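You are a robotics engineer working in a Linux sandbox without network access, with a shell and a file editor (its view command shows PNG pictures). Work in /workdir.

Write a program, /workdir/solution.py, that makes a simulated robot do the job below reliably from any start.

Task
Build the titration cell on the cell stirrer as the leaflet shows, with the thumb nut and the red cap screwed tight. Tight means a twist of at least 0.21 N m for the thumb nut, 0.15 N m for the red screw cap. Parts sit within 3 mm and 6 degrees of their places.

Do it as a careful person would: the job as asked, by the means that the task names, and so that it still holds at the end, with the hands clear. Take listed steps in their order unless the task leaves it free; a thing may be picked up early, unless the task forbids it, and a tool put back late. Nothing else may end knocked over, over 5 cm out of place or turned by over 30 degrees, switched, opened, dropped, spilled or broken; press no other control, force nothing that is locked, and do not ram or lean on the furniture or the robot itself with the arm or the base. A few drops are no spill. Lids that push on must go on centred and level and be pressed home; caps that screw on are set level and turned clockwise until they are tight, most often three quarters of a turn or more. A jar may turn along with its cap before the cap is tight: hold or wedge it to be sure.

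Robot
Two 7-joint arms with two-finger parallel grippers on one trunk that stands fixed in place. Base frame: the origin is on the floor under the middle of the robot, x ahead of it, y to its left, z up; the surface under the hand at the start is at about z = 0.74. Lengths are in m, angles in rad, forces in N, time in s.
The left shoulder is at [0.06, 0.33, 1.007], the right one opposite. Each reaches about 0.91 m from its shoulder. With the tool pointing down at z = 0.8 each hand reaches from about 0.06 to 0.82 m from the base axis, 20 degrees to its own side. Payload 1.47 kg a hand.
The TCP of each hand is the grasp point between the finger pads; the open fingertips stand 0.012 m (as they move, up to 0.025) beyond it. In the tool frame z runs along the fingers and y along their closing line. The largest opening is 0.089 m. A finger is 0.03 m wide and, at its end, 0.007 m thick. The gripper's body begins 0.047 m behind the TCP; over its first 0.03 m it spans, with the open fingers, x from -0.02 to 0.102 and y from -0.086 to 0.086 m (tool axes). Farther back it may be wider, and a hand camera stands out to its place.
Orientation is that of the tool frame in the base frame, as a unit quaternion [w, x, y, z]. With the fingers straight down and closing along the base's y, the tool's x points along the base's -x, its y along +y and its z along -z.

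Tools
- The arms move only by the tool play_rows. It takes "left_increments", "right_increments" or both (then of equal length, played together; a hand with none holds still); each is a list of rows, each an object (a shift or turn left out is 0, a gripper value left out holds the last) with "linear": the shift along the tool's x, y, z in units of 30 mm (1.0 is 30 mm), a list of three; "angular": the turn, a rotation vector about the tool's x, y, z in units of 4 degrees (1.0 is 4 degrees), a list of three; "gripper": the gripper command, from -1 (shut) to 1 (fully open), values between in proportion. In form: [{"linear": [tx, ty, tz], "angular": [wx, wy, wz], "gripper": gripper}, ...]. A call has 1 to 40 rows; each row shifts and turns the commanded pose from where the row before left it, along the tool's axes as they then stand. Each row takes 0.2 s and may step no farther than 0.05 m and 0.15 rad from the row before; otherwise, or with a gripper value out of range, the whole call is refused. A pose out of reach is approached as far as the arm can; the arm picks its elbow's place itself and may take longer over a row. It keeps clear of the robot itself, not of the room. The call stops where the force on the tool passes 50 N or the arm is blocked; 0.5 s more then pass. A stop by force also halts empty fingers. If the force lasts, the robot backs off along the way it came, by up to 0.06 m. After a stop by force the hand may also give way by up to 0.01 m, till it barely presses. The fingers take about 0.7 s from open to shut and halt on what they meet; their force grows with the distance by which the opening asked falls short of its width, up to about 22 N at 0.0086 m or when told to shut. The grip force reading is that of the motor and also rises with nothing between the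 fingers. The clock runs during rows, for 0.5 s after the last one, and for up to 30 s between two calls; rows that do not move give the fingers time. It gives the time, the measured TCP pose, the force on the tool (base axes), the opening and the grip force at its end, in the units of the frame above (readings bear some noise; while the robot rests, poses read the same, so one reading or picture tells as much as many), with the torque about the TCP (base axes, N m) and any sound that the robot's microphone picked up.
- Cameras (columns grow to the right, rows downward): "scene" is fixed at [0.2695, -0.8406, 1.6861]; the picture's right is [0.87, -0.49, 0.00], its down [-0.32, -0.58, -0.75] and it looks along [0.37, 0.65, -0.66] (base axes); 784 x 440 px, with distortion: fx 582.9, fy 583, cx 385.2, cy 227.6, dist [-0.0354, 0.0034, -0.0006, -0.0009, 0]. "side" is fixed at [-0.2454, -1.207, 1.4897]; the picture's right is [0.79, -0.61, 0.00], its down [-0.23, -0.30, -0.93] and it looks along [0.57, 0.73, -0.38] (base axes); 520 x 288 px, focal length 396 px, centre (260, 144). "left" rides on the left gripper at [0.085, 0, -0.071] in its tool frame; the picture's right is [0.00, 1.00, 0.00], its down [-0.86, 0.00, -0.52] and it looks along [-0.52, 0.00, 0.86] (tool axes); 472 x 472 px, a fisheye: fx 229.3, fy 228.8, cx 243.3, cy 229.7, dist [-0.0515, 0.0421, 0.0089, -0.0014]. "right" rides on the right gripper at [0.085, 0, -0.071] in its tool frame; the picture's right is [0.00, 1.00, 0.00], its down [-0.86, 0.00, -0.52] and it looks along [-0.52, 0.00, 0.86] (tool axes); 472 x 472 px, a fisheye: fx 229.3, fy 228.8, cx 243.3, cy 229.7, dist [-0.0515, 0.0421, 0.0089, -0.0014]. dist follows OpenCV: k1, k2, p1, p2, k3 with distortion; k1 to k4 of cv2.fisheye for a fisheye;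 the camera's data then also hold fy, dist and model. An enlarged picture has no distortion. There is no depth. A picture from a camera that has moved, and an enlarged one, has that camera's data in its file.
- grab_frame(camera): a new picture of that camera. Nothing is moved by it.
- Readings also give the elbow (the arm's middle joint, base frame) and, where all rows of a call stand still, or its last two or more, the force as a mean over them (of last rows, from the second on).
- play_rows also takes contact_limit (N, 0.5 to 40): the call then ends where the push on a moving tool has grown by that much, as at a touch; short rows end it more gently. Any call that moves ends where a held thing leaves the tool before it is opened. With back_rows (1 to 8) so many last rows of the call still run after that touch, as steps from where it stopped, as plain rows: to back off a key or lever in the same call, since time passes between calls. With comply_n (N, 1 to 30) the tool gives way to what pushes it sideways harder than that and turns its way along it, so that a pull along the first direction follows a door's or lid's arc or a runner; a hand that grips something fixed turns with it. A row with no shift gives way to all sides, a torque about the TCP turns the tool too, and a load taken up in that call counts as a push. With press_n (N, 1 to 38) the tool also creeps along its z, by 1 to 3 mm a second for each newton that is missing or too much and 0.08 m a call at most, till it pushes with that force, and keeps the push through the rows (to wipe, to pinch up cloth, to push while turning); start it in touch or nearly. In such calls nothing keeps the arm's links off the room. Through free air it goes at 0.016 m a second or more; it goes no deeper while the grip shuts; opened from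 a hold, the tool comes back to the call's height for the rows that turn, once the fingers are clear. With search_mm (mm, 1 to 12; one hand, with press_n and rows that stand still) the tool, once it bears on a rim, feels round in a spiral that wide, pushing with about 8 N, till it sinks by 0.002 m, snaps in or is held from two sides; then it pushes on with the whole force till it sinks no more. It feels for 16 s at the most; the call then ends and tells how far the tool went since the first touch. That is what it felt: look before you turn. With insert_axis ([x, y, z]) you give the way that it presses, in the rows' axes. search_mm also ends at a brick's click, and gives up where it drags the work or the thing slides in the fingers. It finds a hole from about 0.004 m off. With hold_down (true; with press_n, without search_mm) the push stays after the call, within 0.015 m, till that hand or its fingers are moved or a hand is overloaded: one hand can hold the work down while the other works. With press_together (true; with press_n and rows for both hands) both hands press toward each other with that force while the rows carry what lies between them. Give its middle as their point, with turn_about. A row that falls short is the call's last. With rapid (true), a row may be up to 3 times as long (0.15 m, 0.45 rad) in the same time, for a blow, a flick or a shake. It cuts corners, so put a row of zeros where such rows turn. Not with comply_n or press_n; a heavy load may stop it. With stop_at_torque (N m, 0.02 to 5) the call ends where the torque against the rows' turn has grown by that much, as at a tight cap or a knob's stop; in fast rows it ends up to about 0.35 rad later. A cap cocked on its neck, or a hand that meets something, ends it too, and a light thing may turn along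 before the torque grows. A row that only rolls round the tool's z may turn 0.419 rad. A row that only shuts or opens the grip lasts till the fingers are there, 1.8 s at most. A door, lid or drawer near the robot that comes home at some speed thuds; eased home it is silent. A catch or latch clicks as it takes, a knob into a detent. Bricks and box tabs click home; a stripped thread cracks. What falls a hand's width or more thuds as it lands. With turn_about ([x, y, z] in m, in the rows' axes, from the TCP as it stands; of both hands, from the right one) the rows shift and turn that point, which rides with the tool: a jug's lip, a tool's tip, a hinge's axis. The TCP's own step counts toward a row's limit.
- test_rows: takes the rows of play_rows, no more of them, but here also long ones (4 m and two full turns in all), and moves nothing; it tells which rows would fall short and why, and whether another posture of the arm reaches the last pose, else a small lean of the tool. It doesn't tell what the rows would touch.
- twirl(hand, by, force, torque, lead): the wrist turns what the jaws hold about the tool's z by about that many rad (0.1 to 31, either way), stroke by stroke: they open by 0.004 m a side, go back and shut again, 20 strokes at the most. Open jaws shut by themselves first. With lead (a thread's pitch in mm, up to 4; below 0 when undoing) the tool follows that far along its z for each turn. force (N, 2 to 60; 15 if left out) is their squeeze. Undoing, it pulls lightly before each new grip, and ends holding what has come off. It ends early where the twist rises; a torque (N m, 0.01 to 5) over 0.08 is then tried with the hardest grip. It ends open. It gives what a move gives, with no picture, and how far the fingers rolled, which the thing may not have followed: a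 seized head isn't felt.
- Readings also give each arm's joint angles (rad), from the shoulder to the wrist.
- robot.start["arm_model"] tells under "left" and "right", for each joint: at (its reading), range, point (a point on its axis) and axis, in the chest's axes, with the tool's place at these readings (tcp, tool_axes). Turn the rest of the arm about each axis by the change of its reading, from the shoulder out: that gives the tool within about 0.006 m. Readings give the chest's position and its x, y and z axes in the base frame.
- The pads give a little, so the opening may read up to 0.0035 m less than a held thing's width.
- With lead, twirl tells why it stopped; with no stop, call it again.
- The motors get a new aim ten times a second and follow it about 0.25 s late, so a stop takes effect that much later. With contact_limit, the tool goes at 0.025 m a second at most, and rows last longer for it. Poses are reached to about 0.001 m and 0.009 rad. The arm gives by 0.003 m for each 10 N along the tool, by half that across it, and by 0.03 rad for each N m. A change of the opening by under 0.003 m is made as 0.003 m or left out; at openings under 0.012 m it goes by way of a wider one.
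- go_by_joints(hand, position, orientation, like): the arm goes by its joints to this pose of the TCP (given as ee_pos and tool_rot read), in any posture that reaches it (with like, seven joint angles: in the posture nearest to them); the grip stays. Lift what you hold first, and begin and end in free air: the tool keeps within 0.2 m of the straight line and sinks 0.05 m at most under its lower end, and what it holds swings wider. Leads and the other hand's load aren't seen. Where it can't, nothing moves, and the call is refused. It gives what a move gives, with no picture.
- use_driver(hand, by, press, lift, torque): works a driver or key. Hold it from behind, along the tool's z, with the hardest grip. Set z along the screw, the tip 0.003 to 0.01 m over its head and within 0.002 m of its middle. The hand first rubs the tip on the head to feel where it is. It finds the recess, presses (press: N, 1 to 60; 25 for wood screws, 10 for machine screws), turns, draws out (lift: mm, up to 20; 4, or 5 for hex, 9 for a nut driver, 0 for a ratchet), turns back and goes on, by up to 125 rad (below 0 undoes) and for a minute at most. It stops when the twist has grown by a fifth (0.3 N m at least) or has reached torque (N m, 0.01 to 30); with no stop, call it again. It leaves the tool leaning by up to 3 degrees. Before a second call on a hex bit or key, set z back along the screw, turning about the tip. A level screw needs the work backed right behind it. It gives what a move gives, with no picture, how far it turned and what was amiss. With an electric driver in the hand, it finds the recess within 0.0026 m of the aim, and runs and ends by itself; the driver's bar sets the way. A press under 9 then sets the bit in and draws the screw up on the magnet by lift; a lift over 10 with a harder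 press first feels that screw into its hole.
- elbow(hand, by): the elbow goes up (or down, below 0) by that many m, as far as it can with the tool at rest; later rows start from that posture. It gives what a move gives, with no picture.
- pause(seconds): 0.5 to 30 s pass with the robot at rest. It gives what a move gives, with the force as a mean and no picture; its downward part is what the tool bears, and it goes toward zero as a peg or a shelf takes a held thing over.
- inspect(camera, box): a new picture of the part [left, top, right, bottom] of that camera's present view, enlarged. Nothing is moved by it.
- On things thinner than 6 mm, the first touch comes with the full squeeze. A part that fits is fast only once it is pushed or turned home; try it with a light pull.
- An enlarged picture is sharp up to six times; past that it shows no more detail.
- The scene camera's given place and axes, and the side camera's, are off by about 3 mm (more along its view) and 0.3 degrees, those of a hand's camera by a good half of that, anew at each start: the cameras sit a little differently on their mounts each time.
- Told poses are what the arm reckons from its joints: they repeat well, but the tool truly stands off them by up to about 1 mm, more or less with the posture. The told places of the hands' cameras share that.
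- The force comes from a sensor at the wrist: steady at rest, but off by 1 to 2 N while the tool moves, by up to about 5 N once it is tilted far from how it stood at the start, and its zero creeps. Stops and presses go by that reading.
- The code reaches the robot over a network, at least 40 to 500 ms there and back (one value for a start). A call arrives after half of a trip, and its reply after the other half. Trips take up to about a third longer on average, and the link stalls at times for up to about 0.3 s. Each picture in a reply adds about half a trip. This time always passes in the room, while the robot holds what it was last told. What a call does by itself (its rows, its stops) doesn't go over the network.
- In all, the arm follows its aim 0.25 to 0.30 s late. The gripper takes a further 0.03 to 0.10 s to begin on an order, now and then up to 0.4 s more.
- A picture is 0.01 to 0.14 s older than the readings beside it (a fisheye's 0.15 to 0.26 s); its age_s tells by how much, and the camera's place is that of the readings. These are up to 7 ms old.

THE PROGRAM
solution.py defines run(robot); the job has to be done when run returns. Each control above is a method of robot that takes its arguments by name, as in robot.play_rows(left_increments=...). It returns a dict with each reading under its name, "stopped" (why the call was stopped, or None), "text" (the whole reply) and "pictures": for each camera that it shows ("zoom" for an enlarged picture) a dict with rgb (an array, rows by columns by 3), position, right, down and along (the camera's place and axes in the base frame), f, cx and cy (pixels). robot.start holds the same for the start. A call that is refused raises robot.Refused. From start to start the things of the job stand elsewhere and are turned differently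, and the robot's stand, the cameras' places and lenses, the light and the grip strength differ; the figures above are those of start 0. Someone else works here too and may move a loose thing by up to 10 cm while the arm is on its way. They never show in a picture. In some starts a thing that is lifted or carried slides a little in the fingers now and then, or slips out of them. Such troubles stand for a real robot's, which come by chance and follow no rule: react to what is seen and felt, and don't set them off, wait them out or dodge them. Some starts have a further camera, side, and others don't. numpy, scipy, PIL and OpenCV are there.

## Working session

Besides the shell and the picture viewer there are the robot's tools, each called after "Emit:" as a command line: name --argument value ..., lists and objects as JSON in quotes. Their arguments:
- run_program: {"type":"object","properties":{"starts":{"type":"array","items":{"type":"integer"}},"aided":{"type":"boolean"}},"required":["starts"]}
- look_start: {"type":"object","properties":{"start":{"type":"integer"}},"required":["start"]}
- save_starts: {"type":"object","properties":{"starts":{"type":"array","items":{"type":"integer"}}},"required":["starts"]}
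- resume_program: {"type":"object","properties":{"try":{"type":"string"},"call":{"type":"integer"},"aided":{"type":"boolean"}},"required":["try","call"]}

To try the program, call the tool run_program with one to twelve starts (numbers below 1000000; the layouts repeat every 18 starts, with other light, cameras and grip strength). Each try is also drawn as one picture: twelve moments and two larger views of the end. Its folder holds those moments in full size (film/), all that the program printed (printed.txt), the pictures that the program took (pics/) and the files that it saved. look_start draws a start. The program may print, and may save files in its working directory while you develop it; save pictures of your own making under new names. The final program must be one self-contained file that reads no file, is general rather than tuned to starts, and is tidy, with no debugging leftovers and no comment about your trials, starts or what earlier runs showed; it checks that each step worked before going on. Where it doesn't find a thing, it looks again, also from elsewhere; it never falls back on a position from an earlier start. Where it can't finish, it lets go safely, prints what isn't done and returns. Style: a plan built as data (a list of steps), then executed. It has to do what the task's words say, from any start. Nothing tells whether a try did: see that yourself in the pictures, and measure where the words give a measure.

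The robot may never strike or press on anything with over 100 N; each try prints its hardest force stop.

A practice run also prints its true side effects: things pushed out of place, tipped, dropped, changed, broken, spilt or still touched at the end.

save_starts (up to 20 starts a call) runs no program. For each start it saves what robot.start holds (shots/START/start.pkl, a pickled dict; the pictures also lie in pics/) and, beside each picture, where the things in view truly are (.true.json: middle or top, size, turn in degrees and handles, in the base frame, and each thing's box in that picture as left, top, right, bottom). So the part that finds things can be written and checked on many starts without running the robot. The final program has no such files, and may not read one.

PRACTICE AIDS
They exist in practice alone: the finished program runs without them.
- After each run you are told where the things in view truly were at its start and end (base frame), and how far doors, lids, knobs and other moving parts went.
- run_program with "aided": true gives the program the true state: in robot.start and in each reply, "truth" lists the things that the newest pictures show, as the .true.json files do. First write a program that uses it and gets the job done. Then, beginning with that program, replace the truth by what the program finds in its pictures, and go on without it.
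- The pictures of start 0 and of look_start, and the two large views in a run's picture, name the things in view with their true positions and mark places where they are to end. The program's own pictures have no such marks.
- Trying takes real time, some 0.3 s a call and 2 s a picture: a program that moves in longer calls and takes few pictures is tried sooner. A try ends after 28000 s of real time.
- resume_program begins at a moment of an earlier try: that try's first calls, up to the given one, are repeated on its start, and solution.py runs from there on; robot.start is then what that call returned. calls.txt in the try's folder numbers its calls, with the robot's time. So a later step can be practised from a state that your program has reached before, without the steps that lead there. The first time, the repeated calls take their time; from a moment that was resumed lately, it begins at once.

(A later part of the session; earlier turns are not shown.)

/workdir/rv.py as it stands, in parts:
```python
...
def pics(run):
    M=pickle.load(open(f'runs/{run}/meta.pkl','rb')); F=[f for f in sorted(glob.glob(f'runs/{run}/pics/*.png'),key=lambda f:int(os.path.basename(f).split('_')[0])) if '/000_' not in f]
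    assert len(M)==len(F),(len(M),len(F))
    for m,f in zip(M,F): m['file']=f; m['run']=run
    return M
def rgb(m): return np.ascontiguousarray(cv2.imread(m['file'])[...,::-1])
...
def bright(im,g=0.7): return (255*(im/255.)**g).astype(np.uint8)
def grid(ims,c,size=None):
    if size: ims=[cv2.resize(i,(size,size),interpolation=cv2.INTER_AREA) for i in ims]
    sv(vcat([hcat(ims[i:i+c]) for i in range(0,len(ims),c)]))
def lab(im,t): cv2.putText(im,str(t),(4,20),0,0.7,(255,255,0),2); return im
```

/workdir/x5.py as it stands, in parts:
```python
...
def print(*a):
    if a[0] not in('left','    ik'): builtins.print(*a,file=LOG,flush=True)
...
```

```bash
cd /workdir && cat src/g_steps.py; cat harness.py; cat mk.sh
```

```text
# ---------------------------------------------------------------- the steps

class Survey:
    """Finds the things of the kit."""

    def __str__(self):
        return "find the kit"

    def __call__(self, job):
        job.find_kit()


@dataclass(frozen=True)
class Calibrate:
    """Finds how a camera sits on its hand, from looks at one thing while the hand turns and shifts over it."""
    side: str

    def __str__(self):
        return f"set the {self.side} camera"

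    def __call__(self, job):
        arm = next(arm for arm in job.arms if arm.side == self.side)
        job.make_way_for(arm)
        name, poses = job.room.plan_calibration(arm)
        tools, points = [], []
        for pose in poses:
            if not job.confirm(arm, name, pose):
                raise Trouble(f"the {name} does not stay where it is seen")
            tools.append(arm.pose)
            points.append(carry(job.where[name], KINDS[name].rim).mean(0))
        normal, shifts = camera_equations(np.array(tools), np.mean(points, 0))
        scatter = (points - np.mean(points, 0))[:, :2].ravel()
        error = np.linalg.solve(normal, shifts.T @ scatter)
        if np.abs(shifts @ error - scatter).max() > 0.8 * MM:
            raise Trouble(f"the looks at the {name} do not agree")
        arm.mount = nudged(arm.mount, error[None])[0]


@dataclass(frozen=True)
class Fit:
    """Takes a part and sets it into or onto its base."""
    part: str
    base: str
    seat: tuple             # where its foot comes to rest, in the base's frame
    depth: float            # how far it goes in

    def __str__(self):
        return f"fit the {self.part}"

    def fetch(self, job, seat):
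        """Takes the part and sights its base; gives the arm, and its tool's goal."""
        arm = job.take(self.part, lambda: job.where[self.base] @ seat, self.depth * MM)
        return arm, job.aim_at(arm, self.base, seat, self.depth * MM)

    def __call__(self, job):
        seat = pose_of(MM * np.array(self.seat))
        arm, goal = self.fetch(job, seat)
        if not job.lower(arm, goal, self.depth * MM):
            raise Trouble(f"the {self.part} does not go in")
        job.let_go(arm, self.base, seat)
        job.check_seat(arm, self.part, 4 * MM)


@dataclass(frozen=True)
class Drop(Fit):
    """Takes a part as deep into its base as the fingers go, and lets go of it there."""
    fall: float = 0

    def __call__(self, job):
        seat = pose_of(MM * np.array(self.seat))
        arm, goal = self.fetch(job, lift(self.fall * MM) @ seat)
        job.go(arm, job.room.above(arm, lift(self.depth * MM) @ goal))
        arm.sink_to(goal[2, 3], 4.0)
        job.let_go(arm, self.base, seat)
        job.check_seat(arm, self.part, np.inf)


@dataclass(frozen=True)
class Centre:
    """Draws a part that lies off the middle of its vessel to the middle, with the tip of a rod pressed on it."""
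    part: str
    rod: str
    tolerance: float

    def __str__(self):
        return f"centre the {self.part}"

    def offset(self, job, arm):
        """Where the part lies, from the middle of its vessel, as seen from straight above."""
        vessel = job.room.on[self.part]
        vantage = job.room.vantage(arm, arm.aim, self.part)
        job.sight(arm, vessel, lambda: vantage)
        job.go(arm, job.room.vantage(arm, arm.aim, self.part))
        pose = job.measure(arm, self.part)
        if pose is None:
            raise Trouble(f"the {self.part} is not seen in the {vessel}")
        job.where[self.part] = pose
        return (pose - job.where[vessel])[:3, 3] * (1, 1, 0)

    def __call__(self, job):
        def top():
            return job.where[self.part] @ lift(KINDS[self.part].height)

        offset = self.offset(job, min(job.arms, key=lambda arm: norm(arm.pose[:3, 3] - top()[:3, 3])))
        if norm(offset) < self.tolerance * MM:
            return
        vessel = job.room.on[self.part]
        depth = job.where[vessel][2, 3] + KINDS[vessel].height - top()[2, 3]
        arm = job.take(self.rod, lambda: pose_of(-offset) @ top(), depth)
        slack = 2.5 * MM        # how far the rod goes before the part follows
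        for tolerance in MM * np.linspace(self.tolerance, 1.6 * self.tolerance, 7):
            spot, way = pose_of(-0.4 * offset) @ top(), -offset / norm(offset)
            job.lower(arm, job.aim_at(arm, vessel, inverse(job.where[vessel]) @ spot, depth, way), 0.0)
            arm.press_along(way * (norm(offset) + slack), 5.0)
            job.rise(arm)
            offset = self.offset(job, arm)
            if norm(offset) < tolerance:
                return job.put_back(arm)
            slack = np.clip(slack - 0.7 * offset @ way, MM, 6 * MM)
        raise Trouble(f"the {self.part} does not come to the middle")


@dataclass(frozen=True)
class Screw:
    """Turns a part that rests on its thread clockwise, stroke by stroke, until it is tight."""
    part: str
    pitch: float
    seat: float             # about the height of its foot in its base's frame, when it is tight
    torque: float           # what counts as tight

    def __str__(self):
        return f"screw the {self.part} tight"

    def tighten(self, arm, pivot, idle, stroke):
        """Turns on in small steps while the part resists; tells whether it got tight, with some to spare."""
        for count in range(int(min(stroke, 0.8) / 0.05)):
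            arm.turn(pivot, 0.05)
            twist = arm.twist(pivot) - idle
            if twist > self.torque + 0.08:
                return True
            if count > 4 and twist < 0.06:
                break
        return False

    def __call__(self, job):
        name, where, opening = self.part, job.where, KINDS[self.part].grip.width * MM + TO_TAKE
        lowest = where[job.room.on[name]][2, 3] + self.seat * MM
        travel = where[name][2, 3] - lowest
        arm, grasp, stroke = job.room.plan_strokes(name, lift(-travel) @ where[name])
        job.make_way_for(arm)
        arm.open_to(opening)
        job.sight(arm, name, lambda: job.room.above(arm, lift(0.03) @ where[name] @ grasp))
        job.go(arm, job.room.above(arm, lift(0.015) @ where[name] @ grasp))
        job.close_on(arm, name, grasp)
        pivot, turned = inverse(grasp)[:3, 3] + 8 * MM * grasp[2, :3], 0.0

        def regrip(angle):
            """Takes a new hold at the start of the stroke; gives the twist that the empty hand reads there."""
            start = where[name] @ grasp
            arm.open_to(opening)
            arm.turn(pivot, -angle)
            arm.swing(start, arm.kinematics.solve(start)[0])
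            idle = arm.twist(pivot)
            arm.open_to(0.0)
            if arm.read("width") / MM < KINDS[name].grip.width - 4:
                raise Trouble(f"the fingers did not close on the {name}")
            return idle

        while turned < 2 * np.pi * (travel / MM / self.pitch + 2):
            before = arm.pose
            snug = arm.turn(pivot, stroke, comply_n=1.5, stop_at_torque=0.12)
            motion = arm.pose @ inverse(before)
            angle = -rotvec_of(motion)[2]
            turned += angle
            if angle > 0.45:
                axis = np.linalg.solve(np.eye(2) - spin(-angle)[:2, :2], (arm.pose - spin(-angle) @ before)[:2, 3])
                job.room.found(name, pose_of((*(axis - where[name][:2, 3]) * angle / 4, 0)) @ where[name])
            where[name] = lift(-min(angle * self.pitch * MM / (2 * np.pi), where[name][2, 3] - lowest)) @ where[name]
            idle = regrip(angle)
            if snug or angle < stroke - 0.2:
                before = arm.pose
                if self.tighten(arm, pivot, idle, stroke):
                    if where[name][2, 3] - lowest > 4 * MM:
                        raise Trouble(f"the {name} binds before it is down")
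                    arm.open_to(opening - TO_TAKE + TO_LEAVE)
                    return job.rise(arm)
                regrip(-rotvec_of(arm.pose @ inverse(before))[2])
        raise Trouble(f"the {name} does not get tight")


class Withdraw:
    """Leaves the hands empty and clear of the work."""

    def __str__(self):
        return "take the hands away"

    def __call__(self, job):
        job.recover()
        for arm in job.arms:
            job.park(arm)


PLAN = [
    Survey(),
    Calibrate("left"),
    Calibrate("right"),
    Fit("glass", "stirrer", (0, 0, 42), 16),
    Drop("disc", "glass", (0, 0, 4), 48, fall=49),
    Centre("disc", "gas tube", 1.5),
    Fit("lid", "stirrer", (0, 0, 135), 38),
    Fit("thumb nut", "lid", (*POST, 43), 3),
    Screw("thumb nut", 1.25, 35.3, 0.21),
    Fit("septum", "lid", (*NECK, 34), 7),
    Fit("red cap", "lid", (*NECK, 38), 11),
    Screw("red cap", 3.0, 31.0, 0.15),
    Fit("right sleeve", "lid", (*RIGHT_PORT, 7), 12),
    Fit("left sleeve", "lid", (*LEFT_PORT, 7), 12),
    Fit("wide sleeve", "lid", (*WIDE_PORT, 7), 12),
    Fit("black electrode", "left sleeve", (0, 0, -43), 64),
    Fit("gas tube", "right sleeve", (0, 0, -43), 64),
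    Fit("generator", "wide sleeve", (0, 0, -43), 64),
    Fit("drying tube", "generator", (0, 0, 78), 12),
    Withdraw(),
]
TRIES = 4
DISPENSABLE = (Calibrate, Centre)       # the steps after one of these can be done without it


def attempt(job, step):
    """Does a step, starting it afresh after each trouble; tells whether it got done."""
    troubles = []
    for _ in range(TRIES):
        try:
            if troubles:
                job.recover()
            step(job)
            return True
        except Trouble as trouble:
            troubles.append(trouble)
    print(f"Could not {step}: {troubles[-1]}.")
    return False


def run(robot):
    job = Job(robot)
    for index, step in enumerate(PLAN):
        if not attempt(job, step):
            attempt(job, Withdraw())
            if not isinstance(step, DISPENSABLE):
                print(f"Not done: {'; '.join(map(str, PLAN[index:]))}.")
                return


# ======== development harness (not part of the final program)
import pickle as _pk, time as _tm, traceback as _tb, sys as _sys
TN={'stirrer':'cell stirrer','rack':'electrode holder','leaflet':'cell leaflet','glass':'glass cell body','disc':'stirring disc','lid':'cell lid','thumb nut':'thumb nut','red cap':'red screw cap','generator':'generator electrode','septum':'rubber septum','wide sleeve':'wide joint sleeve','left sleeve':'narrow joint sleeve','right sleeve':'narrow joint sleeve','black electrode':'black indicator electrode','gas tube':'gas inlet tube','drying tube':'orange drying tube'}
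_LOG=open('log.txt','w'); _PICS=[]; _S={'job':None,'n':0,'truth':None}
def _log(*a): print(*a,file=_LOG,flush=True)
def _r(x,n=1): return np.round(np.asarray(x,float),n).tolist()
def _tpose(t,name):
    p=pose_of([t['centre'][0],t['centre'][1],t['foot_top_z'][0]])@spin(np.radians(t['yaw']))
    return p@pose_of((0,-0.018,0)) if name in('lid','stirrer') else p
def _vs(name,pose,truth=None):
    ts=[t for t in (truth or _S['truth'] or []) if t['name']==TN[name]]
    if not ts or pose is None: return ''
    t=min(ts,key=lambda t:norm(_tpose(t,name)[:3,3]-pose[:3,3])); q=_tpose(t,name)
    return f"err {_r((pose-q)[:3,3]*1e3)} tilt {t['tilt']}"+('' if KINDS[name].round else f" yaw {np.degrees(rotvec_of(inverse(q)@pose)[2]):.1f}")
class _Spy:
    def __init__(s,r): s.r=r; s.start=r.start; s.Refused=r.Refused
    def __getattr__(s,k):
        def f(**a):
            _S['n']+=1
            try: r=getattr(s.r,k)(**a)
            except s.Refused as e: _log('  REFUSED',k,e); raise
            h=a.get('hand') or a.get('camera') or ('left' if 'left_increments' in a else 'right' if 'right_increments' in a else _S.get('h','left')); _S['h']=h
            if k=='grab_frame': _S['truth']=r.get('truth'); _PICS.append(dict(n=_S['n'],why=[],truth=r.get('truth'),load=None))
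            elif k=='inspect':
                _S['truth']=r.get('truth'); j=_S['job']; arm=[x for x in j.arms if x.side==h][0]
                arm.readings.update(r); p=r['pictures']['zoom' if k=='inspect' else h]
                _PICS.append(dict({x:v for x,v in p.items() if x!='rgb'},png=cv2.imencode('.png',p['rgb'])[1] if 0 else None,n=_S['n'],side=h,tool=arm.pose,width=float(arm.read('width')),truth=r.get('truth'),where=dict(j.where),load=arm.load and arm.load.name,in_hand=arm.load and arm.load.in_hand,on=dict(j.room.on),mount=arm.mount,white=arm.white,why=[f.name for f in _tb.extract_stack()[-7:-1]],step=_S.get('step')))
            else:
                rows=a.get(h+'_increments') or []
                o={x[:5]:v for x,v in a.items() if x in('contact_limit','press_n','stop_at_torque','force','torque','by','search_mm')}
                if rows and 'gripper' in rows[0]: o['grip']=round((rows[0]['gripper']+1)*44.5,1)
                extra=' | '.join(l for l in r['text'].split('\n') if l and not l.startswith(('left_','right_','chest','time_s','left joints','right joints','stops so','stopped')))
                _log(f"  {_S['n']} t{r['time_s']:.0f} {h[0]} {k[:4]}{len(rows) or ''} {o or ''} p{_r(np.array(r[h+'_ee_pos'])*1e3)} d{_r((np.array(r[h+'_ee_pos'])-[x for x in _S['job'].arms if x.side==h][0].aim[:3,3])*1e3) if k!='go_by_joints' else ''} F{_r(r[h+'_wrist_force'])} T{_r(r[h+'_wrist_torque'],2)} w{r[h+'_width']*1e3:.1f}/{r[h+'_finger_force']:.0f} j3 {r[h+'_joint angles'][2]:.2f}",('STOP '+r['stopped'][:110]) if r['stopped'] else '',extra[:200])
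            return r
        return f
def _wrap(cls,name,after):
    f=getattr(cls,name)
    def g(*a,**k):
        t=_tm.process_time()
        try: r=f(*a,**k)
        except Trouble as e: _log('!',name,'Trouble:',e); raise
        after(r,_tm.process_time()-t,*a); return r
    setattr(cls,name,g)
def _desc(g): return f"lean {np.degrees(np.arcsin(np.clip(g[2,0],-1,1))):.0f} head {np.degrees(np.arctan2(g[1,0],g[0,0])):.0f} p{_r(g[:3,3]*1e3)}"
_refine=refine
def refine(*a,**k):
    r=_refine(*a,**k); _S['fit']=r; return r
_likeness=likeness
def likeness(*a,**k):
    r=_likeness(*a,**k); _S['like']=r[0]; return r
_cheapest=cheapest
def cheapest(options,c):
    options=list(options); _S['cost']=min([o[0] for o in options],default=np.inf); return _cheapest(options,c)
_wrap(Job,'measure',lambda r,t,j,arm,name,*a:_log(f"> {_S['n']} measure {name} score {_S['fit'][1]:.2f}/{_S['like']:.2f} moved {_r((_S['fit'][0]-j.where[name])[:2,3]*1e3)} head {np.degrees(np.arctan2(arm.pose[1,0],arm.pose[0,0])):.0f}",_vs(name,_S['fit'][0]),'| hold '+_vs(arm.load.name,arm.pose@arm.load.in_hand) if arm.load else ''))
_wrap(Room,'plan_calibration',lambda r,t,ro,arm:_log(f"> calibration {r[0]} {len(r[1])} cost {_S['cost']:.1f} cpu {t:.1f}"))
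_wrap(Calibrate,'__call__',lambda r,t,s,j:_log(f"> camera {s.side}",*[(_r((a.mount-MOUNT)[:3,3]*1e3),_r(np.degrees(rotvec_of(a.mount@inverse(MOUNT))),2)) for a in j.arms if a.side==s.side]))
def _cen(name,pose):
    "error of the box centre against the truth, and tilt"
    ts=[t for t in (_S['truth'] or []) if t['name']==TN[name]]
    c=carry(pose,np.array([[0,0.018*(name=='lid'),KINDS[name].height/2]]))[0]
    s=f"tilt {np.degrees(np.arccos(min(1,pose[2,2]))):.0f}"
    if not ts: return s
    t=min(ts,key=lambda t:norm(t['centre']-c))
    return f"{_r((c-t['centre'])*1e3)} {s}/{t['tilt']}"+('' if KINDS[name].round else f" yaw {(np.degrees(np.arctan2(pose[1,0],pose[0,0]))-t['yaw']+180)%360-180:.1f}")
def _ch(f):
    def g(j,arm):
        old=arm.load.in_hand; f(j,arm); n=arm.load.name
        _log(f"> {_S['n']} hold {n} was {_cen(n,arm.pose@old)} fit {_S['fit'][1]:.2f} {_cen(n,_S['fit'][0])} head {np.degrees(np.arctan2(arm.pose[1,0],arm.pose[0,0])):.0f} w {arm.read('width')*1e3:.1f}")
    return g
Job.check_hold=_ch(Job.check_hold)
_wrap(Arm,'sink_to',lambda r,t,*a:_S.__setitem__('short',r-0.008))
_wrap(Job,'lower',lambda r,t,j,arm,*a:_log(f"> {_S['n']} lower short {_S['short']*1e3:.1f}",r))
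_wrap(Job,'search_again',lambda r,t,j,v,name,*a:_log(f"> {_S['n']} search {name} {r[1]:.2f} moved {_r((r[0]-j.where[name])[:2,3]*1e3,0)} cpu {t:.1f}",_vs(name,r[0])))
_wrap(Job,'recover',lambda r,t,j:_log(f"> {_S['n']} RECOVERED"))
_wrap(Centre,'offset',lambda r,t,*a:_log(f"> {_S['n']} offset {_r(r[:2]*1e3)}"))
_wrap(Arm,'twist',lambda r,t,*a:_log(f"  twist {r:.3f}"))
_wrap(Room,'plan_transfer',lambda r,t,ro,name,*a:_log(f"> plan {name} {r[0].side} cost {_S['cost']:.1f} {_desc(r[1])} cpu {t:.1f}"))
_wrap(Room,'plan_seating',lambda r,t,ro,arm,seat,*a:_log(f"> seating {_desc(seat@r@inverse(arm.load.in_hand))} cost {_S['cost']:.1f}"))
_wrap(Room,'plan_strokes',lambda r,t,ro,name,*a:_log(f"> strokes {name} {r[0].side} cost {_S['cost']:.1f} {_desc(r[1])} stroke {r[2]:.2f} cpu {t:.1f}"))
_wrap(Room,'route',lambda r,t,*a:t>1.5 and _log(f"> route {len(r)} cpu {t:.1f}"))
_wrap(Job,'seek',lambda r,t,j,arm,name,*a:_log(f"> SEEK {name} {_r(j.where[name][:3,3]*1e3)}",_vs(name,j.where[name])))
for _c in (Survey,Calibrate,Fit,Drop,Centre,Screw):
    def _mk(f):
        def g(s,*a,**k):
            _S['step']=str(s); _log('==',s,'call',_S['n'])
            try: return f(s,*a,**k)
            except Trouble as e: _log('!! TROUBLE',_S['n'],e); print('T',_S['n'],str(e)[:60]); raise
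        return g
    _c.__call__=_mk(_c.__call__)
_rec=Job.recover
def _recover(j):
    for arm in j.arms:
        if arm.load and not arm.holds:
            arm.robot.grab_frame(camera='scene'); _log('!! LOST',arm.load.name,_r(arm.pose[:3,3]*1e3),[t for t in _S['truth'] or [] if t['name']==TN[arm.load.name]])
    _rec(j)
Job.recover=_recover
_init=Job.__init__
def _i(s,r): _init(s,r); _S['job']=s
Job.__init__=_i
_run=run
def run(robot):
    try: _run(_Spy(robot))
    except Exception as e: _log(_tb.format_exc()); print('EXC',_S.get('step'),repr(e)[:150])
    finally: _pk.dump(_PICS,open('meta.pkl','wb'))
#!/bin/bash
cd /workdir; cat src/[a-z]_*.py > prog.py; if [ "$1" = final ]; then cp prog.py solution.py; else cat prog.py harness.py > solution.py; fi; python -c "import ast;ast.parse(open('solution.py').read())"; wc -l prog.py
```

```bash
cd /workdir && cat rv.py ed.py x10.py; ls runs | tail -8; ls runs/035_start2 runs/035_start2/pics | head -30
```

```text
"helpers to replay the pictures of a run"
import sys,time,pickle,glob,json,os
os.environ['OMP_NUM_THREADS']='1'
exec(open('prog.py').read())
from ortho import hcat,vcat,sv
TN={'stirrer':'cell stirrer','rack':'electrode holder','leaflet':'cell leaflet','glass':'glass cell body','disc':'stirring disc','lid':'cell lid','thumb nut':'thumb nut','red cap':'red screw cap','generator':'generator electrode','septum':'rubber septum','wide sleeve':'wide joint sleeve','left sleeve':'narrow joint sleeve','right sleeve':'narrow joint sleeve','black electrode':'black indicator electrode','gas tube':'gas inlet tube','drying tube':'orange drying tube'}
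def pics(run):
    M=pickle.load(open(f'runs/{run}/meta.pkl','rb')); F=[f for f in sorted(glob.glob(f'runs/{run}/pics/*.png'),key=lambda f:int(os.path.basename(f).split('_')[0])) if '/000_' not in f]
    assert len(M)==len(F),(len(M),len(F))
    for m,f in zip(M,F): m['file']=f; m['run']=run
    return M
def rgb(m): return np.ascontiguousarray(cv2.imread(m['file'])[...,::-1])
def view(m,cam=None,screened=True,load=True):
    T=m['tool']; sc=[carry(T,lattice(b.min(0)-MM,b.max(0)+MM)) for b in [*finger_boxes(m['width']),PALM]] if screened else []
    if screened and load and m['load']: sc+=[carry(T@m['in_hand'],so.hull()) for so in KINDS[m['load']].body]
    v=View(dict(m,rgb=rgb(m)),T@m.get('mount',MOUNT),sc,m['white']); v.rgb=rgb(m); return v
def tpose(m,name,near=None):
    ts=[t for t in m['truth'] or [] if t['name']==TN[name]]
    out=[]
    for t in ts:
        p=pose_of([t['centre'][0],t['centre'][1],t['foot_top_z'][0]])@spin(np.radians(t['yaw'])); out.append(p@pose_of((0,-0.018,0)) if name in('lid','stirrer') else p)
    if near is not None: out.sort(key=lambda p:norm(p[:3,3]-near[:3,3]))
    return out[0] if out else None
def draw(im,v,edges,pose,col=(255,0,255),n=64):
    for so in edges:
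        for z in {so.top,so.bottom}:
            P=np.c_[so.outline(n)[0],np.full(n,z*MM)]; u=carry(v.lens,carry(pose,P)); u=u[u[:,2]>0]; u=u[:,:2]/u[:,2:]
            for a in u:
                if abs(a).max()<2000: cv2.circle(im,tuple(a.round().astype(int)),1,col,-1)
    return im
def bright(im,g=0.7): return (255*(im/255.)**g).astype(np.uint8)
def grid(ims,c,size=None):
    if size: ims=[cv2.resize(i,(size,size),interpolation=cv2.INTER_AREA) for i in ims]
    sv(vcat([hcat(ims[i:i+c]) for i in range(0,len(ims),c)]))
def lab(im,t): cv2.putText(im,str(t),(4,20),0,0.7,(255,255,0),2); return im
def sub(f,*pairs):
    s=open(f).read()
    for a,b in pairs:
        assert s.count(a)==1,(f,a,s.count(a))
        s=s.replace(a,b)
    open(f,'w').write(s)
def cut(f,a,b,new=''):
    s=open(f).read(); i=s.index(a); j=s.index(b,i) if b else len(s); open(f,'w').write(s[:i]+new+s[j:])

def _exp(robot):
    job=Job(robot); room=job.room; rng=np.random.default_rng(int(robot.start['right_ee_pos'][0]*1e5)); used=[]
    for st in PLAN[:3]: attempt(job,st)
    for name in ['disc','thumb nut','red cap','generator','gas tube','black electrode','drying tube','septum','right sleeve','left sleeve','wide sleeve']:
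      try:
        _S['step']='drop '+name; _log('== drop',name,_S['n'])
        arm=job.take(name,lambda:lift(0.1)@job.where[name],0.0)
        S=lattice((0.42,-0.12),(0.66,0.30),0.02)
        d=np.min([norm(S-p[:2,3],axis=1)-KINDS[n].extent for n,p in job.where.items() if n!='leaflet']+[norm(S-u,axis=1)-0.03 for u in used],0)
        spot=S[np.argmax(d.clip(max=0.09)+rng.random(len(S))*0.01)]; used.append(spot)
        h=rng.uniform(0.10,0.2); heading=np.arctan2(*(spot-arm.kinematics.points[0,:2])[::-1])
        tool=attitude(heading,np.arcsin(arm.aim[2,0])); foot=(tool@arm.load.in_hand)[:3,3]
        v=spin(rng.uniform(0,6.3))[:3,0]*rng.uniform(0.005,0.025)
        job.go(arm,pose_of(np.r_[spot,TABLE+h]-foot-2.5*v)@tool)
        arm.load=None
        row={'linear':(v@arm.aim[:3,:3]/0.03).tolist()}
        arm.play([row,dict(row,gripper=0.2),row,row]); arm.aim=arm.pose; arm.rest(); arm.rest()
        job.overlook(arm,spot)
        ts=[t for t in _S['truth'] if t['name']==TN[name]]
        _log('> FELL',name,f'h {h:.2f} spot',_r(spot*1e3,0),[(t['centre'],t['yaw'],t['tilt']) for t in ts])
      except Trouble as e: _log('> skip',name,e); job.recover()
    for arm in job.arms: job.park(arm)
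    _S['step']='after'
    job.survey((0,0))
    for arm in job.arms:
        for spot in used:
            if (spot[1]>0.05)==(arm.side=='left'):
                heading=np.arctan2(*(spot-arm.kinematics.points[0,:2])[::-1])
                try: job.go(arm,pose_of(np.r_[spot,1.03])@attitude(heading,0.26)@pose_of(-CAMERA)); arm.rest(); arm.look(np.array([[*spot,TABLE]]),0.1)
                except Trouble: pass
        job.park(arm)
_run=_exp
032_start4
033_start14
033_start4
034_start14
034_start4
035_start2
035_start4
035_start7
runs/035_start2:
calls.txt
film
film.png
log.txt
meta.pkl
pics
printed.txt
solution.py

runs/035_start2/pics:
000_left.json
000_left.png
000_right.json
000_right.png
000_scene.json
000_scene.png
000_side.json
000_side.png
005_zoom.json
005_zoom.png
008_zoom.json
008_zoom.png
012_zoom.json
012_zoom.png
018_zoom.json
018_zoom.png
021_zoom.json
021_zoom.png
025_zoom.json
```

```bash
cd /workdir && grep -h "FELL" runs/035_start*/log.txt | cut -c1-220; cat > s1.py <<'E'
from rv import *
ims=[]
for r in ['035_start2','035_start4','035_start7']:
    M=pics(r); A=[m for m in M if m['step']=='after']
    print(r,len(M),len(A))
    ims+=[lab(bright(rgb(m)),f"{r[-1]} {m['n']}") for m in A[6:10]]
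grid(ims,4,400)
E
python s1.py
```

```text
> FELL disc h 0.13 spot [438.0, 260.0] [([0.443, 0.25, 0.745], 32.0, 0)]
> FELL thumb nut h 0.18 spot [475.0, -120.0] [([0.49, -0.12, 0.748], -40.0, 0)]
> FELL red cap h 0.14 spot [549.0, 300.0] [([0.542, 0.296, 0.751], -138.0, 0)]
> FELL generator h 0.11 spot [420.0, -40.0] [([0.426, -0.03, 0.785], 84.0, 0)]
> FELL gas tube h 0.18 spot [512.0, 180.0] [([0.554, 0.213, 0.747], -31.0, 87)]
> FELL black electrode h 0.16 spot [420.0, 40.0] [([0.465, 0.049, 0.747], 86.0, 87)]
> FELL drying tube h 0.15 spot [568.0, -120.0] [([0.582, -0.114, 0.771], -60.0, 0)]
> FELL septum h 0.10 spot [660.0, -100.0] [([0.643, -0.133, 0.747], -35.0, 180)]
> FELL left sleeve h 0.11 spot [420.0, -100.0] [([0.42, -0.089, 0.75], -10.0, 0), ([0.629, -0.249, 0.772], -37.0, 0)]
> FELL disc h 0.14 spot [605.0, 220.0] [([0.611, 0.157, 0.745], -144.0, 180)]
> FELL thumb nut h 0.14 spot [512.0, 100.0] [([0.461, -0.077, 0.748], 131.0, 180)]
> FELL red cap h 0.10 spot [586.0, 0.0] [([0.538, 0.093, 0.753], -8.0, 90)]
> FELL black electrode h 0.16 spot [457.0, 20.0] [([0.46, 0.063, 0.747], 177.0, 87)]
> FELL drying tube h 0.16 spot [568.0, -100.0] [([0.558, -0.104, 0.771], -61.0, 0)]
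> FELL septum h 0.19 spot [457.0, 160.0] [([0.579, 0.128, 0.747], 38.0, 58)]
> FELL left sleeve h 0.14 spot [512.0, -40.0] [([0.516, -0.039, 0.75], -92.0, 0), ([0.575, -0.27, 0.772], -143.0, 0)]
> FELL disc h 0.14 spot [420.0, 260.0] [([0.387, 0.295, 0.745], 111.0, 180)]
> FELL thumb nut h 0.14 spot [549.0, 240.0] [([0.603, 0.323, 0.753], -74.0, 90)]
> FELL generator h 0.13 spot [512.0, 140.0] [([0.545, 0.122, 0.751], -72.0, 87)]
> FELL gas tube h 0.11 spot [420.0, -120.0] [([0.432, -0.134, 0.747], -139.0, 87)]
> FELL black electrode h 0.15 spot [420.0, -20.0] [([0.426, -0.064, 0.747], 28.0, 87)]
> FELL drying tube h 0.12 spot [438.0, 180.0] [([0.428, 0.173, 0.771], -75.0, 0)]
> FELL left sleeve h 0.11 spot [512.0, 60.0] [([0.497, 0.067, 0.75], -101.0, 0), ([0.684, -0.242, 0.772], -94.0, 0)]
035_start2 67 16
035_start4 66 16
035_start7 65 15
```

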